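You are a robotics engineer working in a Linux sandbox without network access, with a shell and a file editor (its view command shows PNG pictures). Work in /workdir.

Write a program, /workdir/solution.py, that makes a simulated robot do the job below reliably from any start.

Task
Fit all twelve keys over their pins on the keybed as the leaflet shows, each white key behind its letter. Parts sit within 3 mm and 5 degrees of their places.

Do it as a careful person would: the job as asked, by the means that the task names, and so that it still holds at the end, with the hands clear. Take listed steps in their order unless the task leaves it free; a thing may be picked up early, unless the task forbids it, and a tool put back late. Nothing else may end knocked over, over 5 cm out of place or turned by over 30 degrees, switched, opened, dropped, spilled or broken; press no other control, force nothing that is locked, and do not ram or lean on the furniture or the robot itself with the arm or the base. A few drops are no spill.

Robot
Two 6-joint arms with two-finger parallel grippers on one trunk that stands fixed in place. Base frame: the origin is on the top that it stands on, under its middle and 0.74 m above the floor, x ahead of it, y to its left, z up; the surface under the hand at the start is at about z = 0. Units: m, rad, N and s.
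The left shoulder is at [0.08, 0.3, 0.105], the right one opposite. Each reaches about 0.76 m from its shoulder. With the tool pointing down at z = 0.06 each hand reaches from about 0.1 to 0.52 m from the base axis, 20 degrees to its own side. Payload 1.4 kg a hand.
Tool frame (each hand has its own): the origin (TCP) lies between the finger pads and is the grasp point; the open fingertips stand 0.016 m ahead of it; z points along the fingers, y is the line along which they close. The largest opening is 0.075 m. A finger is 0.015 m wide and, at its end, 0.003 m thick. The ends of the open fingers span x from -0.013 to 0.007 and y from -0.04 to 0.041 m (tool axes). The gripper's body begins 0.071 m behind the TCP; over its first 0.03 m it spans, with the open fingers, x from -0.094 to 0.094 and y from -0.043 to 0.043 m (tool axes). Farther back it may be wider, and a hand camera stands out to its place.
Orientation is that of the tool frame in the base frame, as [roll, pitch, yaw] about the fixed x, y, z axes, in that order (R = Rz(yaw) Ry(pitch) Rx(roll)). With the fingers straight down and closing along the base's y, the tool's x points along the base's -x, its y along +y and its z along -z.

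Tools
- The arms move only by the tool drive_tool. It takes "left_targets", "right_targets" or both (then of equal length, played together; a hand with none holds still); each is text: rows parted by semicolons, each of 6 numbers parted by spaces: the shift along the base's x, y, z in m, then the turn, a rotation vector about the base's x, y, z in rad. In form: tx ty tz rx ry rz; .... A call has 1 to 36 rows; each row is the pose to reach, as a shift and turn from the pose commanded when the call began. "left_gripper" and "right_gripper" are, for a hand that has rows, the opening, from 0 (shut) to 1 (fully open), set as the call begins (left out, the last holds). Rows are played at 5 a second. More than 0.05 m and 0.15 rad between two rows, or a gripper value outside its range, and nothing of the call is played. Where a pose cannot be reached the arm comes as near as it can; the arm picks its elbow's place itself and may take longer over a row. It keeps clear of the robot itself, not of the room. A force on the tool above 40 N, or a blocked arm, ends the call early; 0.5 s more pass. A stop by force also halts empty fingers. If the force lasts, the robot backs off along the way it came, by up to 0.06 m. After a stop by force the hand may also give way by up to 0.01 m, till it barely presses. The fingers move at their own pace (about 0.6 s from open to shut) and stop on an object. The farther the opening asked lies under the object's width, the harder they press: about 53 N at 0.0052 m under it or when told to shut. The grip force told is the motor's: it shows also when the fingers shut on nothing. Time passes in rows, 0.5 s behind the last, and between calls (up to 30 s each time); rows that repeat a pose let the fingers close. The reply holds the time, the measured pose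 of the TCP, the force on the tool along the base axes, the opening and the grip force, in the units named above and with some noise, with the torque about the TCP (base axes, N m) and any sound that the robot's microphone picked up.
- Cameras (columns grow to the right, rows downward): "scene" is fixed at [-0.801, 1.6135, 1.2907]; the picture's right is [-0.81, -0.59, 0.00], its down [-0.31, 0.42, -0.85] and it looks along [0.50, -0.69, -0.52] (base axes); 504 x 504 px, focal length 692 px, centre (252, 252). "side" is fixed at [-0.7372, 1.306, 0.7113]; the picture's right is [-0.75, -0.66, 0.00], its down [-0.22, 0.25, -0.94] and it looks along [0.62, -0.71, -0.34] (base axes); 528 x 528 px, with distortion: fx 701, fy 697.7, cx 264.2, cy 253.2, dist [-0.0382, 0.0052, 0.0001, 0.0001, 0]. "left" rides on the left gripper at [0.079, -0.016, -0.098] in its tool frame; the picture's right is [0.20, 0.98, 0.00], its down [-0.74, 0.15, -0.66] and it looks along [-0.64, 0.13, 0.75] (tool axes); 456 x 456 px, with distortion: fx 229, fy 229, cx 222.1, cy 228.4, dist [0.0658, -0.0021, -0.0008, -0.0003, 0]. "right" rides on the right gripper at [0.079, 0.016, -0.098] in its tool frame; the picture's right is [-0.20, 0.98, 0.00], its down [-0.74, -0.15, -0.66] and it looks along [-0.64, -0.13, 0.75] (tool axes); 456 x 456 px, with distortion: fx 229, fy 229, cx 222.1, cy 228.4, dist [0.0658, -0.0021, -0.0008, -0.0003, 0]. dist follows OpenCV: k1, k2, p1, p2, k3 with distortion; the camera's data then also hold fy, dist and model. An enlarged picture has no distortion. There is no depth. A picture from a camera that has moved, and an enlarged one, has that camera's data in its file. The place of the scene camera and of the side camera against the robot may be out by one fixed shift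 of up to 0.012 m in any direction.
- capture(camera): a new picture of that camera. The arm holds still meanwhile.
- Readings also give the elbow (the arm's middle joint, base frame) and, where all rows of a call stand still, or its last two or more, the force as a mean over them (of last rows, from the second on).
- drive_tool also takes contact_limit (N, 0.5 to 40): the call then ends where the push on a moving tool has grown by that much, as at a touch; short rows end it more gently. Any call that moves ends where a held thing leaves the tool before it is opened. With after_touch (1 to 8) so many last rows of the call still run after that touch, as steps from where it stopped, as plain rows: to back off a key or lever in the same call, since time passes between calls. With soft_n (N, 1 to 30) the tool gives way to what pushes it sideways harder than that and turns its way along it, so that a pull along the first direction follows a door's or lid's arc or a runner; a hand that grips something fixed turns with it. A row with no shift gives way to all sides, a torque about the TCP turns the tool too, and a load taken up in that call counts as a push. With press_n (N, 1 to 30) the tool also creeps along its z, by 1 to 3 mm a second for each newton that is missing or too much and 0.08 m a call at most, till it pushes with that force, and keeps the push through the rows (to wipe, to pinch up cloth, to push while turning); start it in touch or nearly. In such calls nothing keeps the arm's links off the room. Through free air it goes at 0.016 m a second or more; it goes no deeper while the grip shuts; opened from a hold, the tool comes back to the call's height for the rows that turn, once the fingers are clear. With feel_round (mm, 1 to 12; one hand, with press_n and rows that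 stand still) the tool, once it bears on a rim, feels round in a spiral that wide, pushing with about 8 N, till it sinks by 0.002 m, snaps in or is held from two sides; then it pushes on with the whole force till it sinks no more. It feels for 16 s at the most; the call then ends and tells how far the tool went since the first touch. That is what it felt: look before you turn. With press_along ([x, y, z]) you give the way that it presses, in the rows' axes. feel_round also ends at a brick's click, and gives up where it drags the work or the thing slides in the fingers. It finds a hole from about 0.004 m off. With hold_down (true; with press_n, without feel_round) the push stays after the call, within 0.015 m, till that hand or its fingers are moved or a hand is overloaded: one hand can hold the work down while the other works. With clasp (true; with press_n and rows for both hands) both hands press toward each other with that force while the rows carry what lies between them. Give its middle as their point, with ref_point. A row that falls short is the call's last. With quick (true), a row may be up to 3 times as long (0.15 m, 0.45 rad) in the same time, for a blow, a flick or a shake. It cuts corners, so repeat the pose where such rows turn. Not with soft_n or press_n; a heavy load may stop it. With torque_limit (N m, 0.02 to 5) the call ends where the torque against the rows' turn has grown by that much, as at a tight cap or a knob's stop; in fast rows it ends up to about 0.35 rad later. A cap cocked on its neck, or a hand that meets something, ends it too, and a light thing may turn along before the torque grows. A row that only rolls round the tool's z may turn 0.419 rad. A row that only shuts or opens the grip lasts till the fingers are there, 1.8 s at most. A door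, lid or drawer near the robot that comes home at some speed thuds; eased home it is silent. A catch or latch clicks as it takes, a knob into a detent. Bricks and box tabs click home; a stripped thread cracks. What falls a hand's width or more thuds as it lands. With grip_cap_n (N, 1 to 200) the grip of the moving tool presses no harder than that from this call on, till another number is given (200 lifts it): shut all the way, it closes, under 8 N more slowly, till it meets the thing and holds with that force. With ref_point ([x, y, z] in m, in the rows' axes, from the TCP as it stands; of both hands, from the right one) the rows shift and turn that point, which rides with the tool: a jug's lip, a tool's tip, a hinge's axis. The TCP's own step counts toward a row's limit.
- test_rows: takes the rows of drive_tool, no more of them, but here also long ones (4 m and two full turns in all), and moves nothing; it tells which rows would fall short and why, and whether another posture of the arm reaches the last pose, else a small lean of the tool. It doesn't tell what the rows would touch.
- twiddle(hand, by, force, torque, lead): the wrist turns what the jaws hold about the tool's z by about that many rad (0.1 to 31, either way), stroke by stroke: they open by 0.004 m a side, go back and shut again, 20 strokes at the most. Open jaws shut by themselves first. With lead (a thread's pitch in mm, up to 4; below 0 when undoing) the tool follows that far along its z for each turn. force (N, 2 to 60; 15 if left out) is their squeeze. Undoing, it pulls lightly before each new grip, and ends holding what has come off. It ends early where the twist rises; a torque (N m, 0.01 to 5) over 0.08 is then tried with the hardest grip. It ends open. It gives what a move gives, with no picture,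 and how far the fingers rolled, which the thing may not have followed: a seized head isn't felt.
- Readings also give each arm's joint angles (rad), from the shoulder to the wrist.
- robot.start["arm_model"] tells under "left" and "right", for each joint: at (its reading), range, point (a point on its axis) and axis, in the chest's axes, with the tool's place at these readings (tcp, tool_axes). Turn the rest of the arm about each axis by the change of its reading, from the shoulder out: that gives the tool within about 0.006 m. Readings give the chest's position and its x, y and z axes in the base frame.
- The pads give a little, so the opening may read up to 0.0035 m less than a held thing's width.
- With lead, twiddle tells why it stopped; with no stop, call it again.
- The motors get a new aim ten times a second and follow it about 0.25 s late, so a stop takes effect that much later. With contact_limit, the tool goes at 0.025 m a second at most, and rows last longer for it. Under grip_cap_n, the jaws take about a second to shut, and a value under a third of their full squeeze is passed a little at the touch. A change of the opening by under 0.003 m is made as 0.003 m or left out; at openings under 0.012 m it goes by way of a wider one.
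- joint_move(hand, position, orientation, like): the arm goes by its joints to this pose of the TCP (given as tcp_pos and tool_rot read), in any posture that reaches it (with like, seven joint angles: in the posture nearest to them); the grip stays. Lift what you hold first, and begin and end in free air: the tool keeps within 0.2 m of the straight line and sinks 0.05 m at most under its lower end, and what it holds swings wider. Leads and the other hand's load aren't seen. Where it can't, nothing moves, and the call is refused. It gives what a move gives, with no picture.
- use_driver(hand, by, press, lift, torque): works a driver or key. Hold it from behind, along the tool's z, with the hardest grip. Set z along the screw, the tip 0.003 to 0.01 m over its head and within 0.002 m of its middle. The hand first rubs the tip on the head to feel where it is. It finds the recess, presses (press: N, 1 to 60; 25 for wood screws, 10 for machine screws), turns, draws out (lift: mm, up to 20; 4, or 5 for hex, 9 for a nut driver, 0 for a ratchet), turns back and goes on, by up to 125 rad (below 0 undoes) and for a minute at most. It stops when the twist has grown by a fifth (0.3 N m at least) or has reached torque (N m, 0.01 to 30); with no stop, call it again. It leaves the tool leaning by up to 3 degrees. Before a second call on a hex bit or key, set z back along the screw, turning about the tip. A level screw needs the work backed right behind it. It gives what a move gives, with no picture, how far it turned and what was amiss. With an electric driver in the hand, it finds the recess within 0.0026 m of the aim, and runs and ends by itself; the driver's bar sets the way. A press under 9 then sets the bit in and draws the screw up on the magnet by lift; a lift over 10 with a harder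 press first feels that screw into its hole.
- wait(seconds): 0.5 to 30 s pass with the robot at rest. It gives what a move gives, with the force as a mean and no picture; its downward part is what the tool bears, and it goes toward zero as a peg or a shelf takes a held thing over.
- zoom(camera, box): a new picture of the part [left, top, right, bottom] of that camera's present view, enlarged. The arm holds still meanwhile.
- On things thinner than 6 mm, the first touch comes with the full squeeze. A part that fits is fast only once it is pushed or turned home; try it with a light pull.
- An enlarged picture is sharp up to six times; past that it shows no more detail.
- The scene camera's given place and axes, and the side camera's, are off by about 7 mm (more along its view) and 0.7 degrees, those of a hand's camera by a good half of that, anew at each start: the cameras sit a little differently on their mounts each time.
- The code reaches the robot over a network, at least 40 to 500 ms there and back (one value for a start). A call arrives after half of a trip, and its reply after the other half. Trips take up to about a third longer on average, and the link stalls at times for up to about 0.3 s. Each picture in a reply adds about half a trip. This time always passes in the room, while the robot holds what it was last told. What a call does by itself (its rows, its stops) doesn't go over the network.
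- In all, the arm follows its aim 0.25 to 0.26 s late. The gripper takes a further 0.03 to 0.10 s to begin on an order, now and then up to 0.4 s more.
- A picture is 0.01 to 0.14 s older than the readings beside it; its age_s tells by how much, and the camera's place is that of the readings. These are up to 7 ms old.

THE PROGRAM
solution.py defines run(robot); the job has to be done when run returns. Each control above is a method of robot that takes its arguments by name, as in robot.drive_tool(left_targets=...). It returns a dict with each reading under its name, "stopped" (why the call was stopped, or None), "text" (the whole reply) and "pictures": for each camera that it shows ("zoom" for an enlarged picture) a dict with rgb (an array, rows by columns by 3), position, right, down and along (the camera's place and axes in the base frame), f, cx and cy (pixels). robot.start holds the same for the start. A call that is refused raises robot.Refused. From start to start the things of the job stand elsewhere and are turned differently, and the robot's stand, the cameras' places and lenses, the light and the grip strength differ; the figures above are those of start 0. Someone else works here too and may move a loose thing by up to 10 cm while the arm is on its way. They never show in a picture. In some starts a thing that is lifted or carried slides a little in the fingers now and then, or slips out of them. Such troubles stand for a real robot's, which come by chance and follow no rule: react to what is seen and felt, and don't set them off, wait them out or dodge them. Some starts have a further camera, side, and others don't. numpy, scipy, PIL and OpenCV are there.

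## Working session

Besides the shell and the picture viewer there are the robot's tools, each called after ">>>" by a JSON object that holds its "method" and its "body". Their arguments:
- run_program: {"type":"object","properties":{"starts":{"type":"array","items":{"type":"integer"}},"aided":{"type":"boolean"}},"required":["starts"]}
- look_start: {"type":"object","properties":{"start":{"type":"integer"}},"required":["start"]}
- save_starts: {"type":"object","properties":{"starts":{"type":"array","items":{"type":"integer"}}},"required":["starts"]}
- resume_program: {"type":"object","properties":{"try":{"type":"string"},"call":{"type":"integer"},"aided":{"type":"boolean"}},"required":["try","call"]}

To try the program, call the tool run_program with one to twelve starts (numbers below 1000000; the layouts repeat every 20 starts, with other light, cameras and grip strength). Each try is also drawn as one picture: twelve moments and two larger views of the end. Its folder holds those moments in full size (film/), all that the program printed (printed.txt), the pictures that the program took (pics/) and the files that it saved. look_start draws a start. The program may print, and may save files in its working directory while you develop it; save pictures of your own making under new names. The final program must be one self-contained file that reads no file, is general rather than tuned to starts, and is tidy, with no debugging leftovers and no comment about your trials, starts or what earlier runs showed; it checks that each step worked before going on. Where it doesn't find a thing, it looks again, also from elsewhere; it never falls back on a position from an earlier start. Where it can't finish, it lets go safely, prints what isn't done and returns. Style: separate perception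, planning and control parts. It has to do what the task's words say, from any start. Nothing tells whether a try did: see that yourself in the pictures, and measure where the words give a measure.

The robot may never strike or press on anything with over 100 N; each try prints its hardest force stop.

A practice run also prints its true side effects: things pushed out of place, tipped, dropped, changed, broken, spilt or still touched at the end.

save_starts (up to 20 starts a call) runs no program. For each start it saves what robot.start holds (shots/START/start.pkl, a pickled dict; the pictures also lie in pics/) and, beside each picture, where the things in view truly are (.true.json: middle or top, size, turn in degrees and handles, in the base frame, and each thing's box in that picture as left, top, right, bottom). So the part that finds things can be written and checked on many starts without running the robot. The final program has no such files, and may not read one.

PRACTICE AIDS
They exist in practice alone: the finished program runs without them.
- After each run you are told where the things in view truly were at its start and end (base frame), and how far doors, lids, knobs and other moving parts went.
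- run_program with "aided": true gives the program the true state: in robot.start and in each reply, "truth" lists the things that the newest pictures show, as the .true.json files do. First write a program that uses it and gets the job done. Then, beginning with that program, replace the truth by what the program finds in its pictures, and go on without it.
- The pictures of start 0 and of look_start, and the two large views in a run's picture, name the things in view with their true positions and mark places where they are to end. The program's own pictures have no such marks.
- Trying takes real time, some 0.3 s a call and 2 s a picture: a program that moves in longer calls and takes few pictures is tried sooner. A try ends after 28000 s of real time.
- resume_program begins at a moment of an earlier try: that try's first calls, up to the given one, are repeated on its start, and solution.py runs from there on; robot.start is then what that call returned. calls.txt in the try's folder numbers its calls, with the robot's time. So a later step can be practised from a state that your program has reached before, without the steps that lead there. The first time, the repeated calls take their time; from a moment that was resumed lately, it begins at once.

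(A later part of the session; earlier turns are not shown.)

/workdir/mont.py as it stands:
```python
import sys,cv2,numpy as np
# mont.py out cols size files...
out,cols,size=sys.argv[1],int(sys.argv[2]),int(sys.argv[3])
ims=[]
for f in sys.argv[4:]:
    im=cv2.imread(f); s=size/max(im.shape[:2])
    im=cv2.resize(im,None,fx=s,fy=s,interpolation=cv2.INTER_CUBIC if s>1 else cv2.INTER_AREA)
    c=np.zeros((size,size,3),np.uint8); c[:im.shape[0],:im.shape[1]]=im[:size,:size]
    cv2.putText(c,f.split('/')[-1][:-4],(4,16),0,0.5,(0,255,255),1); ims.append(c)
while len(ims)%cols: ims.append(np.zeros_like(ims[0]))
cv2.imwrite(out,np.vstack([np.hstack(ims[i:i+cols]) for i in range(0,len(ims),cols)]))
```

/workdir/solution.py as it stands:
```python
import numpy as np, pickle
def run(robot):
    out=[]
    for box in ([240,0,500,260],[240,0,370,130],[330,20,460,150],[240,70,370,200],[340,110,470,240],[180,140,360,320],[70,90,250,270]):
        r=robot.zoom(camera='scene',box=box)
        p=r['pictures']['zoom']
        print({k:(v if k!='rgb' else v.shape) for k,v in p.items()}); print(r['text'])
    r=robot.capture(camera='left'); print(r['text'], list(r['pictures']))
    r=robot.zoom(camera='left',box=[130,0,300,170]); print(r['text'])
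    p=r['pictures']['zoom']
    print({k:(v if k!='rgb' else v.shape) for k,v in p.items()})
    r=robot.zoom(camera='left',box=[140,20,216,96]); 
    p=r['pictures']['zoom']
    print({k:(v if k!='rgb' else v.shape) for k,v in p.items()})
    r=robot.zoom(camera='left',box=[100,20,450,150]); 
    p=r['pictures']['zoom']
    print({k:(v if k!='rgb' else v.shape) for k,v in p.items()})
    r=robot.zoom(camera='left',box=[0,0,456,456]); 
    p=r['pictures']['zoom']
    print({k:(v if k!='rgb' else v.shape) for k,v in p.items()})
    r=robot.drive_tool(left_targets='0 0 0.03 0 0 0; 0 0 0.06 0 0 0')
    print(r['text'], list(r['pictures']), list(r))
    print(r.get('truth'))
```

View /workdir/pics/m.png

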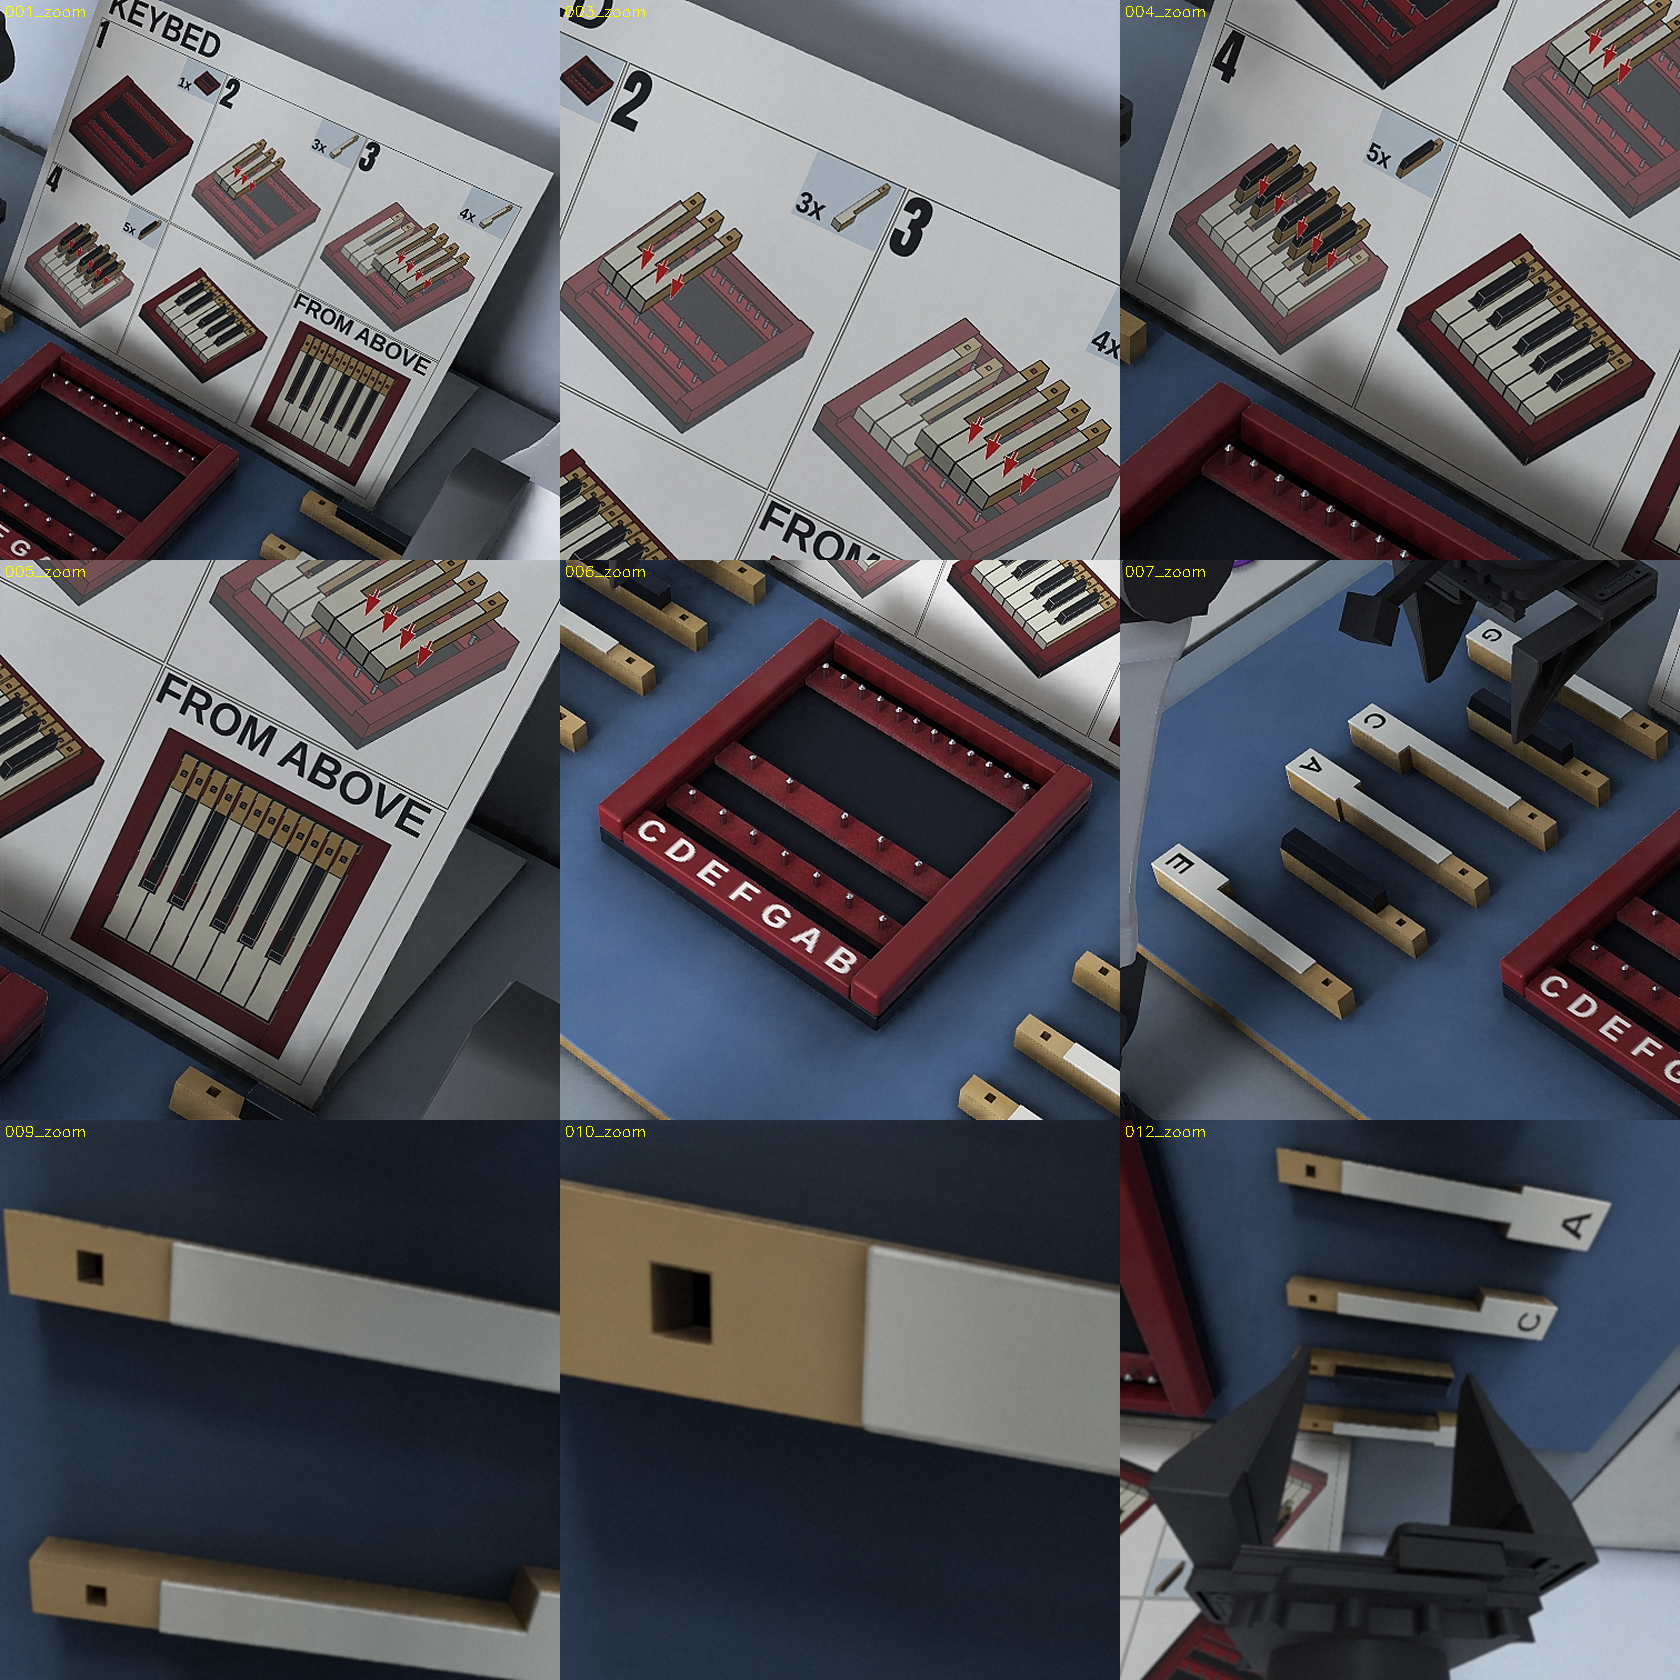

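```bash
cd /workdir; mkdir -p exp; cat > exp/base.py <<'EOF'
import numpy as np, pickle, time
from scipy.spatial.transform import Rotation as Rot
np.set_printoptions(precision=4,suppress=True,linewidth=200)
DOWN=np.diag([-1.,1.,-1.])
def rz(a): return Rot.from_rotvec([0,0,a]).as_matrix()
def ry(a): return Rot.from_rotvec([0,a,0]).as_matrix()
def rx(a): return Rot.from_rotvec([a,0,0]).as_matrix()
class X:
    def __init__(s,robot):
        s.r=robot; s.last=robot.start; s.log=[]; s.n=0
    def pose(s,h):
        return np.array(s.last[h+'_tcp_pos']),Rot.from_euler('xyz',s.last[h+'_tool_rot']).as_matrix()
    def rows(s,h,rows,grip=None,tag='',**kw):
        a={h+'_targets':'; '.join(' '.join('%.5f'%v for v in r) for r in rows)}
        if grip is not None: a[h+'_gripper']=float(grip)
        s.last=s.r.drive_tool(**a,**kw)
        s.log.append(dict(kind='drive',hand=h,rows=np.array(rows),tag=tag,kw=kw,reply={k:v for k,v in s.last.items() if k!='pictures'}))
        odd=[(k,v) for k,v in s.last.items() if 'reach' in k or 'sound' in k or 'hear' in k]
        if s.last['stopped'] or odd: print('  !',tag,s.last['stopped'],odd)
        return s.last
    def goto(s,h,p,R,grip=None,fix=1,step=0.03,tag='',**kw):
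        for i in range(fix+1):
            p0,R0=s.pose(h); d=np.array(p)-p0; w=Rot.from_matrix(R@R0.T).as_rotvec()
            n=int(max(1,np.ceil(np.linalg.norm(d)/step),np.ceil(np.linalg.norm(w)/0.12)))
            s.rows(h,[np.r_[d,w]*(k+1)/n for k in range(n)]+[np.r_[d,w]],grip,tag=tag,**kw)
    def cap(s,cam,tag=''):
        p=s.r.capture(camera=cam)['pictures'][cam]; s.n+=1
        s.log.append(dict(kind='pic',cam=cam,tag=tag,pic=p,reply={k:v for k,v in s.last.items() if k!='pictures'})); return p
    def zoom(s,cam,box,tag=''):
        p=s.r.zoom(camera=cam,box=[int(b) for b in box])['pictures']['zoom']; s.n+=1
        s.log.append(dict(kind='pic',cam=cam,tag=tag,pic=p,box=box,reply={k:v for k,v in s.last.items() if k!='pictures'})); return p
    def save(s):
        pickle.dump(dict(log=s.log,start=s.r.start),open('log.pkl','wb'))
EOF
cat > exp/e1.py <<'EOF'
def run(robot):
    x=X(robot); h='left'
    try:
        x.goto(h,[0.36,0.3,0.12],DOWN)
        views=[([0.36,0.13,0.12],DOWN),([0.36,0.07,0.10],DOWN),([0.35,0.01,0.09],DOWN),([0.30,0.07,0.10],DOWN),([0.24,0.07,0.09],DOWN),
               ([0.33,0.07,0.12],ry(0.5)@DOWN),([0.38,0.05,0.09],rz(-1.2)@DOWN),([0.40,0.10,0.09],rz(-1.57)@DOWN),([0.36,0.14,0.09],rz(0.9)@DOWN)]
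        for i,(p,R) in enumerate(views):
            print(robot.test_rows(left_targets=' '.join('%.4f'%v for v in np.r_[np.array(p)-x.pose(h)[0],Rot.from_matrix(R@x.pose(h)[1].T).as_rotvec()]))['text'])
            if i==5: p=[0.30,0.10,0.07]
            x.goto(h,p,R,tag=f'v{i}')
            print(i,x.pose(h)[0],x.last[h+'_tool_rot'],x.last[h+'_joint angles'],x.last[h+'_wrist_force'])
            x.cap(h,f'v{i}')
            for b in ([0,0,240,240],[216,0,456,240]): x.zoom(h,b,f'v{i}')
            if i in(1,3,4,6): x.zoom(h,[108,100,348,340],f'v{i}')
    finally:
        x.save()
EOF
cat exp/base.py exp/e1.py > solution.py
```

```text
(no output)
```

>>> {"method": "run_program", "body": {"starts": [6]}}

```text
start 6: the program ran to its end; ended at 34 s after 60 calls; force stops 0; side effects: none; picture: runs/003_start6/film.png
truly, at the start (base frame, m): white piano key middle [0.385, 0.318, 0.022], turned -180.0 degrees; white piano key middle [0.33, -0.178, 0.022], turned 0.0 degrees; white piano key middle [0.22, 0.318, 0.022], turned -180.0 degrees; white piano key middle [0.44, -0.178, 0.022], turned 0.0 degrees; white piano key middle [0.495, 0.318, 0.022], turned -180.0 degrees; white piano key middle [0.33, 0.318, 0.022], turned -180.0 degrees; white piano key middle [0.275, -0.178, 0.022], turned 0.0 degrees; black piano key middle [0.275, 0.293, 0.028], turned -180.0 degrees; black piano key middle [0.44, 0.293, 0.028], turned -180.0 degrees; black piano key middle [0.22, -0.153, 0.028], turned 0.0 degrees; black piano key middle [0.385, -0.153, 0.028], turned 0.0 degrees; black piano key middle [0.495, -0.153, 0.028], turned 0.0 degrees; keybed frame middle [0.382, 0.07, 0.03], turned -90.0 degrees; keybed kit board middle [0.345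, 0.07, 0.006], turned -90.0 degrees; keybed leaflet middle [0.63, 0.07, 0.133], turned -90.0 degrees; address label middle [0.32, -0.66, 0.075], turned -90.0 degrees
truly, at the end (base frame, m): white piano key middle [0.385, 0.318, 0.022], turned -180.0 degrees; white piano key middle [0.33, -0.178, 0.022], turned 0.0 degrees; white piano key middle [0.22, 0.318, 0.022], turned -180.0 degrees; white piano key middle [0.44, -0.178, 0.022], turned 0.0 degrees; white piano key middle [0.495, 0.318, 0.022], turned -180.0 degrees; white piano key middle [0.33, 0.318, 0.022], turned -180.0 degrees; white piano key middle [0.275, -0.178, 0.022], turned 0.0 degrees; black piano key middle [0.275, 0.293, 0.028], turned -180.0 degrees; black piano key middle [0.44, 0.293, 0.028], turned -180.0 degrees; black piano key middle [0.22, -0.153, 0.028], turned 0.0 degrees; black piano key middle [0.385, -0.153, 0.028], turned 0.0 degrees; black piano key middle [0.495, -0.153, 0.028], turned 0.0 degrees; keybed frame middle [0.382, 0.07, 0.03], turned -90.0 degrees; keybed kit board middle [0.345, 0.07, 0.006], turned -90.0 degrees; keybed leaflet middle [0.63, 0.07, 0.133], turned -90.0 degrees; computer kit board middle [0.32, 0.04, -0.254], turned -90.0 degrees
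every row is in reach
0 [0.36   0.1314 0.1206] [-3.141, 0.003, 3.141] [0.456, 0.433, 0.0, 1.314, 1.393, 1.573, 0.456] [-8.2, 3.3, -4.0]
every row is in reach
1 [0.36   0.0686 0.1014] [-3.14, 0.002, -3.14] [0.592, 0.569, 0.0, 1.185, 1.386, 1.571, 0.593] [0.4, 0.1, 0.6]
every row is in reach
2 [0.3506 0.0109 0.0899] [-3.141, -0.004, -3.142] [0.712, 0.707, 0.0, 1.009, 1.429, 1.569, 0.712] [-3.3, 2.0, -1.5]
every row is in reach
3 [0.3002 0.0707 0.0992] [3.14, 0.0, 3.14] [0.679, 0.363, 0.0, 1.497, 1.283, 1.571, 0.677] [0.8, -1.3, -0.4]
every row is in reach
4 [0.239  0.0707 0.0902] [-3.142, -0.002, 3.14] [0.799, 0.192, 0.0, 1.754, 1.197, 1.571, 0.798] [-1.1, 0.9, -0.4]
left hand would fall short: row 1 (row 1: joint 4 at its end (1 is at the shoulder); short by 0.043 m and 0.227 rad; no clear posture reaches the last pose from here; it does with the tool turned by [-0.454, 0.0, 0.244] rad about the base axes)
  ! v5 None [('left hand out of reach, approached as far as the arm can', 'row 5 (row 5: joint 4 at its end (1 is at the shoulder); short by 0.009 m and 0.07 rad)')]
  ! v5 None [('left hand out of reach, approached as far as the arm can', 'row 1 (row 1: joint 4 at its end (1 is at the shoulder); short by 0.01 m and 0.07 rad)')]
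5 [0.2922 0.0952 0.0728] [-3.14, -0.431, -3.141] [0.539, 0.635, 0.0, 1.347, 1.532, 1.353, 0.499] [-2.4, 1.5, -0.3]
left hand would fall short: row 1 (row 1: joint 4 at its end (1 is at the shoulder); short by 0.091 m and 1.117 rad; another posture of the arm reaches the last pose)
  ! v6 None [('left hand out of reach, approached as far as the arm can', 'row 2 (row 2: joint 4 at its end (1 is at the shoulder); short by 0.011 m and 0.122 rad)')]
  ! v6 None [('left hand out of reach, approached as far as the arm can', 'row 3 (row 3: joint 4 at its end (1 is at the shoulder); short by 0.011 m and 0.122 rad)')]
6 [0.3139 0.0844 0.0741] [-3.079, -0.307, 2.808] [0.6, 0.682, 0.0, 1.208, 1.532, 1.431, 0.257] [7.9, -5.1, 1.7]
every row is in reach
7 [0.4009 0.1002 0.0904] [3.14, 0.002, 1.569] [0.62, 0.586, 0.0, 1.201, 1.353, 1.569, -0.953] [-0.7, 0.0, -0.2]
every row is in reach
8 [0.3601 0.1406 0.0905] [3.137, -0.002, -2.237] [0.365, 0.311, 0.0, 1.602, 1.234, 1.571, 1.269] [2.6, -0.6, 0.3]
```

```bash
cd /workdir; ls runs; ls runs/003*/; cat runs/003*/printed.txt
```

```text
002_start6
003_start6
calls.txt
film
film.png
log.pkl
pics
printed.txt
solution.py
every row is in reach
0 [0.36   0.1314 0.1206] [-3.141, 0.003, 3.141] [0.456, 0.433, 0.0, 1.314, 1.393, 1.573, 0.456] [-8.2, 3.3, -4.0]
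every row is in reach
1 [0.36   0.0686 0.1014] [-3.14, 0.002, -3.14] [0.592, 0.569, 0.0, 1.185, 1.386, 1.571, 0.593] [0.4, 0.1, 0.6]
every row is in reach
2 [0.3506 0.0109 0.0899] [-3.141, -0.004, -3.142] [0.712, 0.707, 0.0, 1.009, 1.429, 1.569, 0.712] [-3.3, 2.0, -1.5]
every row is in reach
3 [0.3002 0.0707 0.0992] [3.14, 0.0, 3.14] [0.679, 0.363, 0.0, 1.497, 1.283, 1.571, 0.677] [0.8, -1.3, -0.4]
every row is in reach
4 [0.239  0.0707 0.0902] [-3.142, -0.002, 3.14] [0.799, 0.192, 0.0, 1.754, 1.197, 1.571, 0.798] [-1.1, 0.9, -0.4]
left hand would fall short: row 1 (row 1: joint 4 at its end (1 is at the shoulder); short by 0.043 m and 0.227 rad; no clear posture reaches the last pose from here; it does with the tool turned by [-0.454, 0.0, 0.244] rad about the base axes)
  ! v5 None [('left hand out of reach, approached as far as the arm can', 'row 5 (row 5: joint 4 at its end (1 is at the shoulder); short by 0.009 m and 0.07 rad)')]
  ! v5 None [('left hand out of reach, approached as far as the arm can', 'row 1 (row 1: joint 4 at its end (1 is at the shoulder); short by 0.01 m and 0.07 rad)')]
5 [0.2922 0.0952 0.0728] [-3.14, -0.431, -3.141] [0.539, 0.635, 0.0, 1.347, 1.532, 1.353, 0.499] [-2.4, 1.5, -0.3]
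left hand would fall short: row 1 (row 1: joint 4 at its end (1 is at the shoulder); short by 0.091 m and 1.117 rad; another posture of the arm reaches the last pose)
  ! v6 None [('left hand out of reach, approached as far as the arm can', 'row 2 (row 2: joint 4 at its end (1 is at the shoulder); short by 0.011 m and 0.122 rad)')]
  ! v6 None [('left hand out of reach, approached as far as the arm can', 'row 3 (row 3: joint 4 at its end (1 is at the shoulder); short by 0.011 m and 0.122 rad)')]
6 [0.3139 0.0844 0.0741] [-3.079, -0.307, 2.808] [0.6, 0.682, 0.0, 1.208, 1.532, 1.431, 0.257] [7.9, -5.1, 1.7]
every row is in reach
7 [0.4009 0.1002 0.0904] [3.14, 0.002, 1.569] [0.62, 0.586, 0.0, 1.201, 1.353, 1.569, -0.953] [-0.7, 0.0, -0.2]
every row is in reach
8 [0.3601 0.1406 0.0905] [3.137, -0.002, -2.237] [0.365, 0.311, 0.0, 1.602, 1.234, 1.571, 1.269] [2.6, -0.6, 0.3]
```

```bash
cd /workdir; P=runs/003_start6/pics; ls $P | grep png | tr '\n' ' '; python3 mont.py pics/m.png 4 456 $(ls $P/*_left.png | tail -n +2)
```

```text
000_left.png 000_right.png 000_scene.png 000_side.png 007_left.png 008_zoom.png 009_zoom.png 013_left.png 014_zoom.png 015_zoom.png 016_zoom.png 021_left.png 022_zoom.png 023_zoom.png 027_left.png 028_zoom.png 029_zoom.png 030_zoom.png 035_left.png 036_zoom.png 037_zoom.png 038_zoom.png 042_left.png 043_zoom.png 044_zoom.png 049_left.png 050_zoom.png 051_zoom.png 052_zoom.png 056_left.png 057_zoom.png 058_zoom.png 063_left.png 064_zoom.png 065_zoom.png 
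```

View /workdir/pics/m.png

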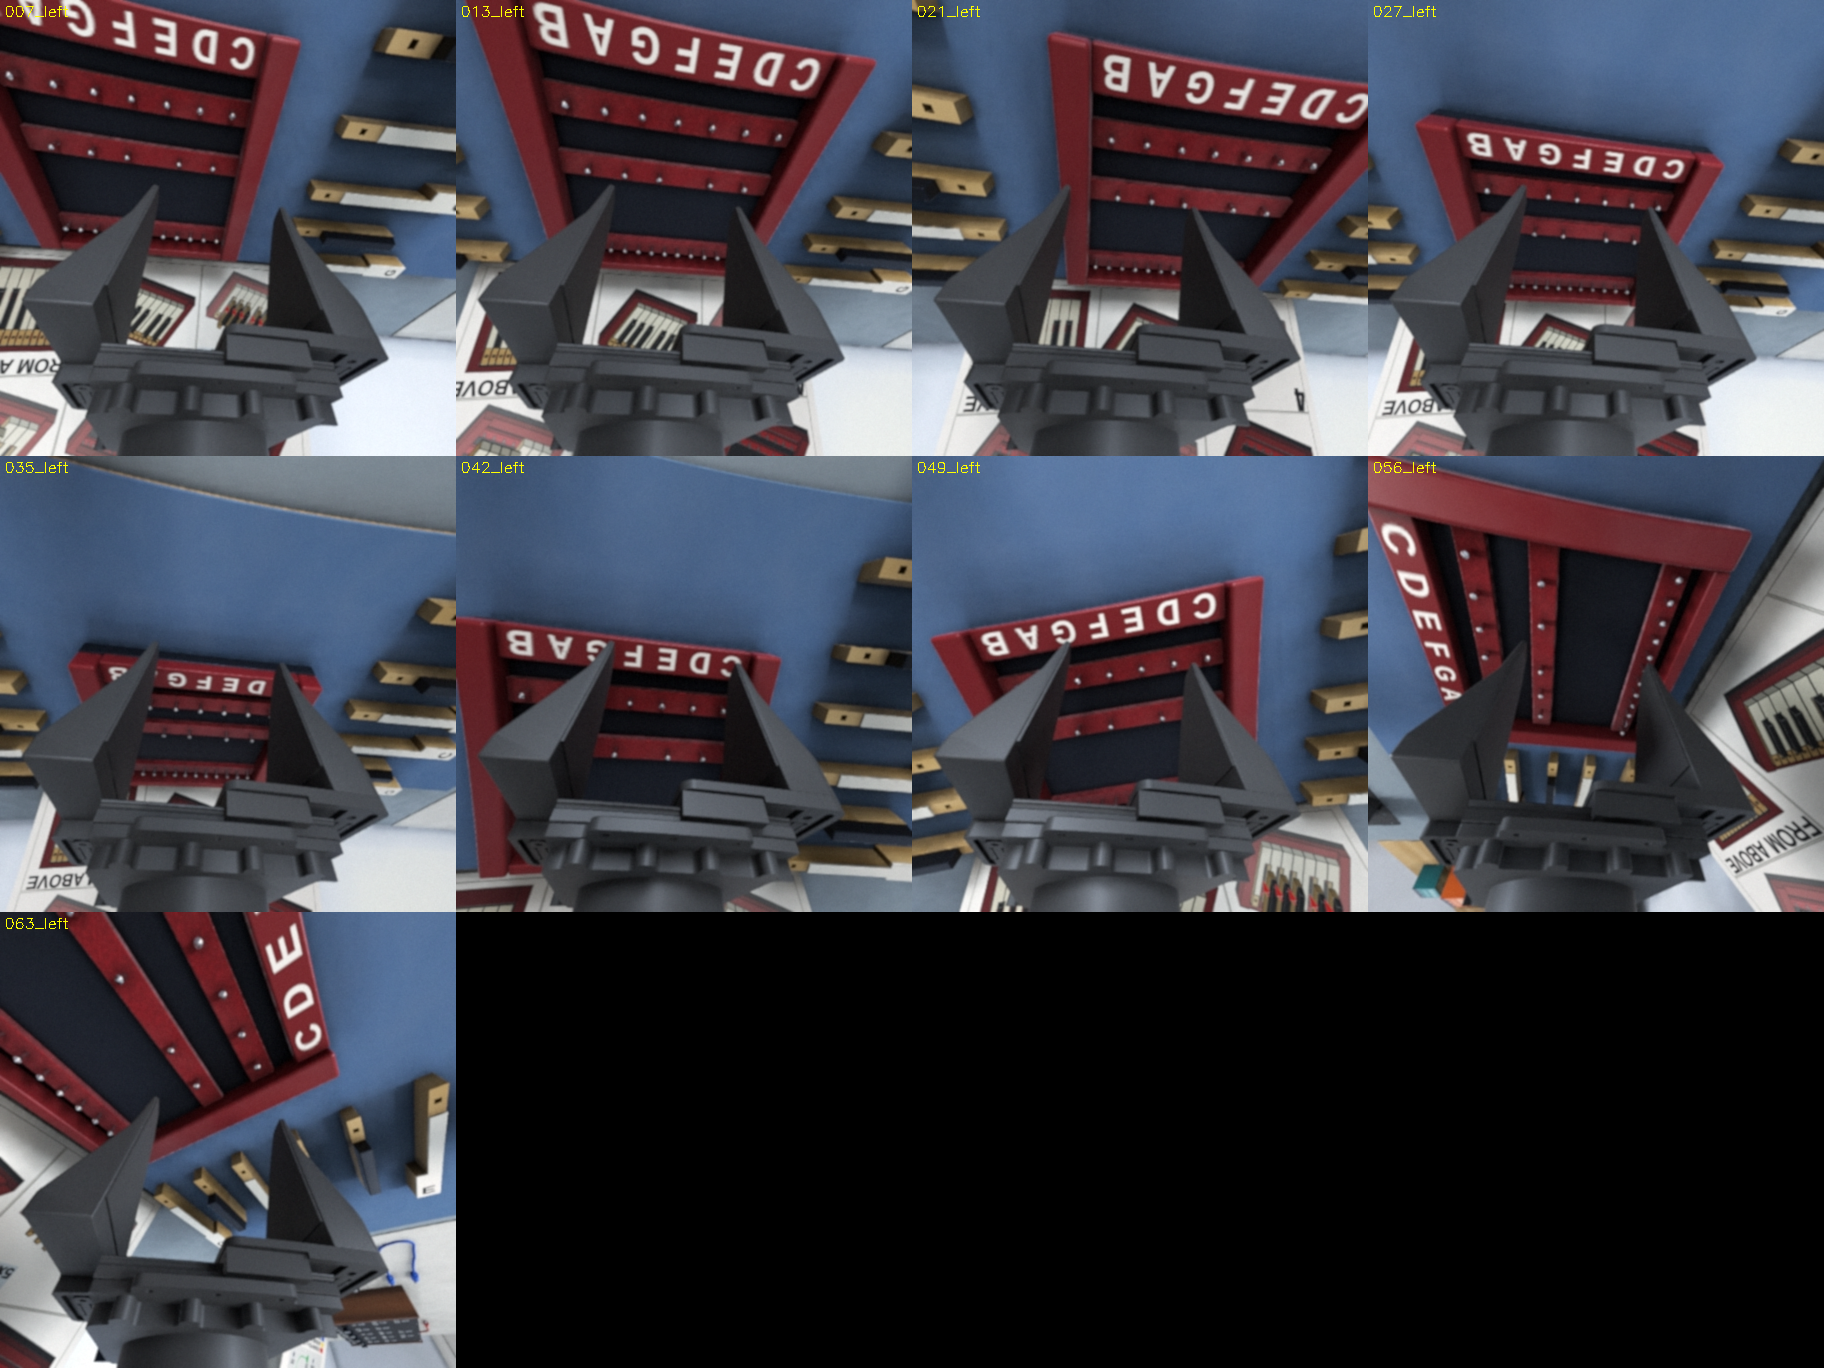

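```bash
cd /workdir; P=runs/003_start6/pics; python3 mont.py pics/m.png 2 800 $P/014_zoom.png $P/015_zoom.png $P/016_zoom.png $P/058_zoom.png
```

```text
(no output)
```

View /workdir/pics/m.png

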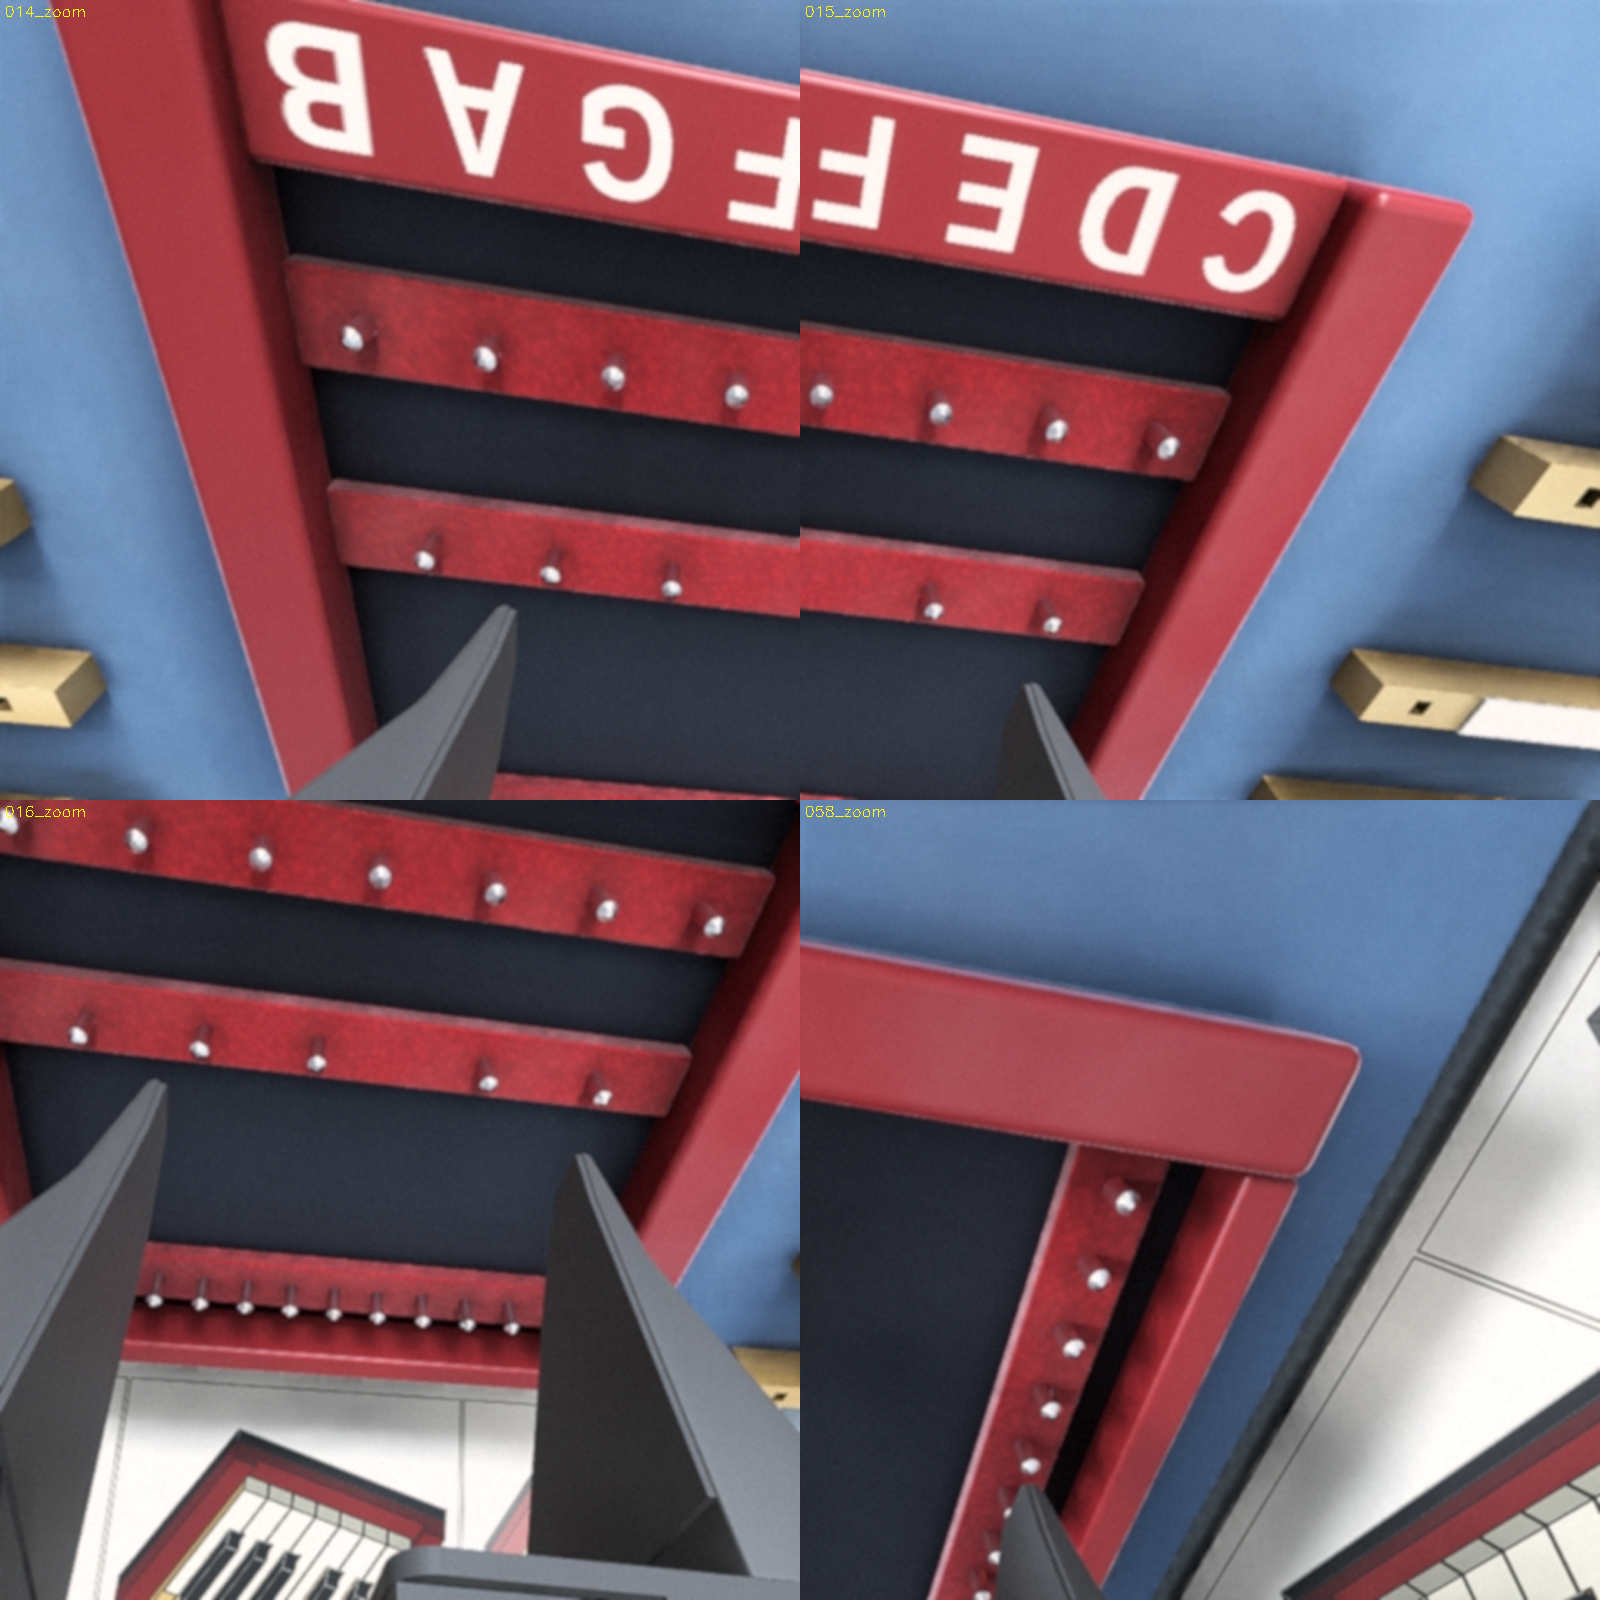

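```bash
cd /workdir; cat > exp/e2.py <<'EOF'
def run(robot):
    x=X(robot); h='left'
    def show(t): 
        p,R=x.pose(h); print(t,((p-ref)*1000).round(1),(Rot.from_matrix(R@DOWN.T).as_rotvec()*1000).round(0),x.last[h+'_wrist_force'],x.last['time_s'])
    try:
        ref=np.array([0.365,0.07,0.075])
        x.goto(h,[0.365,0.07,0.11],DOWN,grip=0.2,fix=0)
        x.goto(h,ref,DOWN)
        show('start'); x.cap(h,'s')
        for ax in (1,0,2):
            for k,sg in enumerate([1]*6+[-1]*8+[1]*2):
                d=np.zeros(6); d[ax]=sg*0.001
                x.rows(h,[d,d],tag=f'ax{ax}'); show(f'ax{ax} {sg}')
                if k%2: x.cap(h,f'ax{ax}_{k}')
        for k,sg in enumerate([1]*4+[-1]*6+[1]*2):
            d=np.zeros(6); d[5]=sg*0.004
            x.rows(h,[d,d],tag='yaw'); show(f'yaw {sg}')
            if k%2: x.cap(h,f'yaw_{k}')
        for k in range(3):
            robot_r=robot.wait(seconds=2); x.last=robot_r; show('wait')
        x.cap(h,'w')
    finally:
        x.save()
EOF
cat exp/base.py exp/e2.py > solution.py; python3 -c "
import pickle,numpy as np
np.set_printoptions(precision=4,suppress=True,linewidth=200)
L=pickle.load(open('runs/003_start6/log.pkl','rb'))
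p=np.array(L['start']['left_tcp_pos'])
for e in L['log']:
    if e['kind']=='drive':
        q=np.array(e['reply']['left_tcp_pos']); print(e['tag'],e['rows'][-1],(q-p-e['rows'][-1][:3])*1000,e['reply']['left_tool_rot']); p=q
print(e['reply']['text'])
"
```

```text
 [-0.0369  0.0031  0.018   0.0036 -0.023  -0.0036] [ 0.  -1.7 -1.3] [-3.14, -0.01, -3.138]
 [ 0.      0.0017  0.0013  0.0016 -0.01   -0.0036] [-0.3 -0.3 -0.3] [3.141, 0.0, 3.136]
v0 [ 0.0003 -0.1697  0.0003 -0.0006  0.      0.0056] [0.7 2.4 0.9] [-3.14, 0.01, 3.142]
v0 [-0.0007 -0.0024 -0.0009  0.0016  0.01   -0.0004] [0.  1.4 0.6] [-3.141, 0.003, 3.141]
v1 [ 0.     -0.0614 -0.0206  0.0006  0.003   0.0006] [-0.4 -2.   1.4] [-3.14, 0.004, 3.138]
v1 [ 0.0004  0.002  -0.0014  0.0016  0.004   0.0036] [ 0.  -1.4  1.4] [-3.14, 0.002, -3.14]
v2 [-0.01   -0.0586 -0.0114  0.0016  0.002  -0.0016] [ 0.3  0.8 -0.6] [3.14, -0.004, -3.142]
v2 [-0.0003 -0.0008  0.0006 -0.0016 -0.004   0.0004] [ 0.6  0.9 -0.1] [-3.141, -0.004, -3.142]
v3 [-0.0506  0.0591  0.0101  0.0006 -0.004   0.0004] [-2.1 -0.7 -2.4] [3.133, -0.007, -3.137]
v3 [ 0.0021  0.0007  0.0024 -0.0086 -0.007  -0.0046] [ 0.2  0.7 -0.8] [3.14, 0.0, 3.14]
v4 [-0.0602 -0.0007 -0.0092 -0.0016  0.      0.0016] [ 1.3  0.5 -0.2] [-3.14, 0.002, -3.141]
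v4 [-0.0013 -0.0005  0.0002  0.0016  0.002  -0.0006] [-1.   0.7  0.2] [-3.142, -0.002, 3.14]
v5 [ 0.061   0.0293 -0.0202 -0.      0.498   0.0017] [-8.5 -6.   4.5] [-3.142, -0.417, -3.14]
v5 [ 0.0085  0.006  -0.0045 -0.0004  0.083  -0.0014] [-7.8 -4.8  2.8] [-3.14, -0.431, -3.141]
v6 [ 0.0878 -0.0452  0.0172 -0.2569 -0.3787 -1.1814] [-79.4  42.3 -17.3] [-3.11, -0.391, 3.035]
v6 [ 0.0794 -0.0423  0.0173 -0.2239 -0.3464 -1.0849] [-66.1  34.4 -15.9] [-3.079, -0.307, 2.808]
v7 [ 0.0861  0.0156  0.0159 -0.2283 -0.244  -1.2353] [-0.8  0.3 -3.3] [-3.138, -0.003, 1.564]
v7 [ 0.0008 -0.0003  0.0033 -0.003  -0.0036  0.0076] [0.9 0.2 0.4] [3.14, 0.002, 1.569]
v8 [-0.0409  0.0398 -0.0004 -0.0011  0.0032  2.4726] [ 0.1 -2.3  0.8] [3.135, 0.002, -2.246]
v8 [-0.0001  0.0023 -0.0008 -0.0057 -0.0039  0.0044] [0.1 0.6 0.5] [3.137, -0.002, -2.237]
time_s: 33.3
left_tcp_pos: [0.3601, 0.1406, 0.0905]
left_tool_rot: [3.137, -0.002, -2.237]
left_wrist_force: [2.6, -0.6, 0.3]
left_ft_torque: [-0.02, 0.0, 0.01]
left_opening: 0.0749
left_grasp_force: 0.0
left_joint angles: [0.365, 0.311, 0.0, 1.602, 1.234, 1.571, 1.269]
left_elbow: [0.154, 0.2639, 0.3559]
right_tcp_pos: [0.3981, -0.2964, 0.1165]
right_tool_rot: [3.138, -0.035, 3.14]
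right_wrist_force: [0.4, 0.1, 0.5]
right_ft_torque: [0.01, 0.02, 0.0]
right_opening: 0.0749
right_grasp_force: 0.1
right_joint angles: [0.007, 0.466, 0.0, 1.288, 1.422, 1.567, 0.009]
right_elbow: [0.1988, -0.299, 0.341]
left joints allow a turn about the tool's z of: [3.491, -0.698]
chest position: [-0.0001, 0.0002, 0.1051]
chest axes: [[1.0, 0.0, 0.0], [0.0, 1.0, 0.0], [0.0, 0.0, 1.0]]
```

>>> {"method": "run_program", "body": {"starts": [6]}}

```text
start 6: the program ran to its end; ended at 75 s after 98 calls; force stops 0; side effects: none; picture: runs/004_start6/film.png
truly, at the start (base frame, m): white piano key middle [0.385, 0.318, 0.022], turned -180.0 degrees; white piano key middle [0.33, -0.178, 0.022], turned 0.0 degrees; white piano key middle [0.22, 0.318, 0.022], turned -180.0 degrees; white piano key middle [0.44, -0.178, 0.022], turned 0.0 degrees; white piano key middle [0.495, 0.318, 0.022], turned -180.0 degrees; white piano key middle [0.33, 0.318, 0.022], turned -180.0 degrees; white piano key middle [0.275, -0.178, 0.022], turned 0.0 degrees; black piano key middle [0.275, 0.293, 0.028], turned -180.0 degrees; black piano key middle [0.44, 0.293, 0.028], turned -180.0 degrees; black piano key middle [0.22, -0.153, 0.028], turned 0.0 degrees; black piano key middle [0.385, -0.153, 0.028], turned 0.0 degrees; black piano key middle [0.495, -0.153, 0.028], turned 0.0 degrees; keybed frame middle [0.382, 0.07, 0.03], turned -90.0 degrees; keybed kit board middle [0.345, 0.07, 0.006], turned -90.0 degrees; keybed leaflet middle [0.63, 0.07, 0.133], turned -90.0 degrees; address label middle [0.32, -0.66, 0.075], turned -90.0 degrees
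truly, at the end (base frame, m): white piano key middle [0.385, 0.318, 0.022], turned -180.0 degrees; white piano key middle [0.33, -0.178, 0.022], turned 0.0 degrees; white piano key middle [0.22, 0.318, 0.022], turned -180.0 degrees; white piano key middle [0.44, -0.178, 0.022], turned 0.0 degrees; white piano key middle [0.495, 0.318, 0.022], turned -180.0 degrees; white piano key middle [0.33, 0.318, 0.022], turned -180.0 degrees; white piano key middle [0.275, -0.178, 0.022], turned 0.0 degrees; black piano key middle [0.275, 0.293, 0.028], turned -180.0 degrees; black piano key middle [0.44, 0.293, 0.028], turned -180.0 degrees; black piano key middle [0.22, -0.153, 0.028], turned 0.0 degrees; black piano key middle [0.385, -0.153, 0.028], turned 0.0 degrees; black piano key middle [0.495, -0.153, 0.028], turned 0.0 degrees; keybed frame middle [0.382, 0.07, 0.03], turned -90.0 degrees; keybed kit board middle [0.345, 0.07, 0.006], turned -90.0 degrees; keybed leaflet middle [0.63, 0.07, 0.133], turned -90.0 degrees; computer kit board middle [0.32, 0.04, -0.254], turned -90.0 degrees
.6
ax0 1 [ 5.1 -0.9  0. ] [2. 1. 6.] [-2.6, 1.7, -1.2] 26.7
ax0 1 [ 5.6 -0.9 -0.1] [2. 2. 7.] [-2.3, 1.9, -0.8] 27.7
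ax0 -1 [ 5.6 -1.  -0.1] [2. 0. 7.] [-0.1, -0.4, -0.6] 28.8
ax0 -1 [ 5.6 -0.9 -0.1] [2. 0. 7.] [-0.9, -0.7, 0.4] 29.7
ax0 -1 [ 4.1 -0.3 -2.2] [6. 6. 6.] [0.0, -0.8, 0.4] 30.9
ax0 -1 [ 3.4 -0.2 -2.3] [5. 7. 6.] [2.1, -2.1, 0.2] 31.9
ax0 -1 [ 2.5  0.1 -3.1] [ 7. 11.  5.] [3.8, -1.7, -0.1] 33.0
ax0 -1 [ 0.8  0.6 -4.2] [ 9. 12.  4.] [3.1, -1.4, -0.2] 34.0
ax0 -1 [-0.1  0.7 -4.1] [ 9. 12.  4.] [1.4, 0.4, -0.3] 35.0
ax0 -1 [-0.2  0.2 -4.4] [ 9. 12.  4.] [3.0, -1.1, 0.3] 36.0
ax0 1 [-0.2  0.3 -4.4] [ 9. 12.  4.] [1.3, -0.3, -0.7] 37.1
ax0 1 [ 0.   0.6 -4.2] [ 9. 12.  4.] [-0.4, 0.7, -0.7] 38.1
ax2 1 [-0.2  0.6 -3.6] [ 9. 12.  4.] [-0.9, 0.3, -1.0] 39.2
ax2 1 [-0.3  0.3 -3.1] [ 9. 12.  4.] [-4.3, 2.9, -2.2] 40.2
ax2 1 [ 0.7  0.3 -1.5] [ 7. 11.  4.] [-1.1, 0.7, -1.2] 41.3
ax2 1 [ 1.2 -0.2  0.7] [5. 7. 4.] [5.7, -4.2, 0.6] 42.4
ax2 1 [0.8 0.1 1. ] [7. 9. 4.] [-0.5, 0.7, -1.3] 43.5
ax2 1 [ 1.2 -0.3  3.1] [6. 5. 4.] [2.4, -1.1, -0.6] 44.5
ax2 -1 [ 1.6 -0.1  2.7] [6. 5. 4.] [4.1, -3.0, 0.9] 45.6
ax2 -1 [1.4 0.  2.6] [6. 7. 4.] [2.5, -1.2, 0.8] 46.5
ax2 -1 [ 1.2 -0.5  0.9] [6. 7. 4.] [0.8, -0.6, 3.8] 47.6
ax2 -1 [ 1.2 -0.3  1.2] [6. 7. 4.] [1.2, -1.7, 0.4] 48.6
ax2 -1 [ 1.2 -0.5  1. ] [6. 7. 4.] [1.7, -0.4, -0.1] 49.7
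ax2 -1 [ 1.2 -0.1 -1.3] [6. 7. 4.] [1.3, -0.7, 1.2] 50.7
ax2 -1 [ 0.6  0.  -2.7] [8. 9. 4.] [1.8, 0.2, 1.0] 51.8
ax2 -1 [ 0.4  0.  -3.9] [ 8. 10.  4.] [2.2, -1.2, 0.2] 52.8
ax2 1 [ 0.3  0.1 -3.9] [ 8. 10.  4.] [0.8, 0.9, 0.1] 53.9
ax2 1 [ 0.3  0.1 -3.8] [ 8. 10.  4.] [0.6, 0.3, -0.2] 54.9
yaw 1 [ 0.7  0.2 -2.8] [8. 9. 6.] [-1.5, 0.6, -0.4] 56.0
yaw 1 [ 0.7  0.2 -2.7] [8. 9. 6.] [-0.7, 0.3, -0.5] 57.0
yaw 1 [ 0.5  0.  -2.7] [ 6.  3. 11.] [3.3, -1.7, 0.5] 58.1
yaw 1 [ 0.5  0.  -2.7] [ 6.  3. 11.] [2.8, -2.0, 0.7] 59.0
yaw -1 [ 0.4  0.  -2.7] [ 6.  3. 11.] [1.4, -1.5, -0.3] 60.1
yaw -1 [ 0.4  0.  -2.7] [ 6.  3. 11.] [2.0, -3.0, 1.1] 61.1
yaw -1 [ 0.7 -0.1 -1.1] [6. 3. 6.] [-1.6, 0.9, -0.5] 62.2
yaw -1 [ 0.7 -0.1 -1.1] [6. 3. 6.] [-1.9, 0.7, -0.9] 63.2
yaw -1 [ 0.8  0.1 -1. ] [6. 4. 2.] [-0.2, 1.1, 0.4] 64.3
yaw -1 [ 2.   0.  -0.5] [ 2. -0. -2.] [7.8, -4.9, 1.7] 65.4
yaw 1 [ 1.5  0.1 -0.6] [ 4.  2. -2.] [-2.2, 1.5, -0.6] 66.5
yaw 1 [ 1.7 -0.1 -0.8] [4. 2. 1.] [-0.5, 0.8, -0.2] 67.4
wait [ 1.7 -0.1 -0.8] [4. 2. 1.] [-1.2, 0.6, -0.6] 70.1
wait [ 1.7 -0.1 -0.9] [4. 2. 1.] [0.4, -0.1, 0.1] 72.7
wait [ 1.7 -0.1 -0.9] [4. 2. 1.] [-1.1, 0.6, -0.1] 75.2
```

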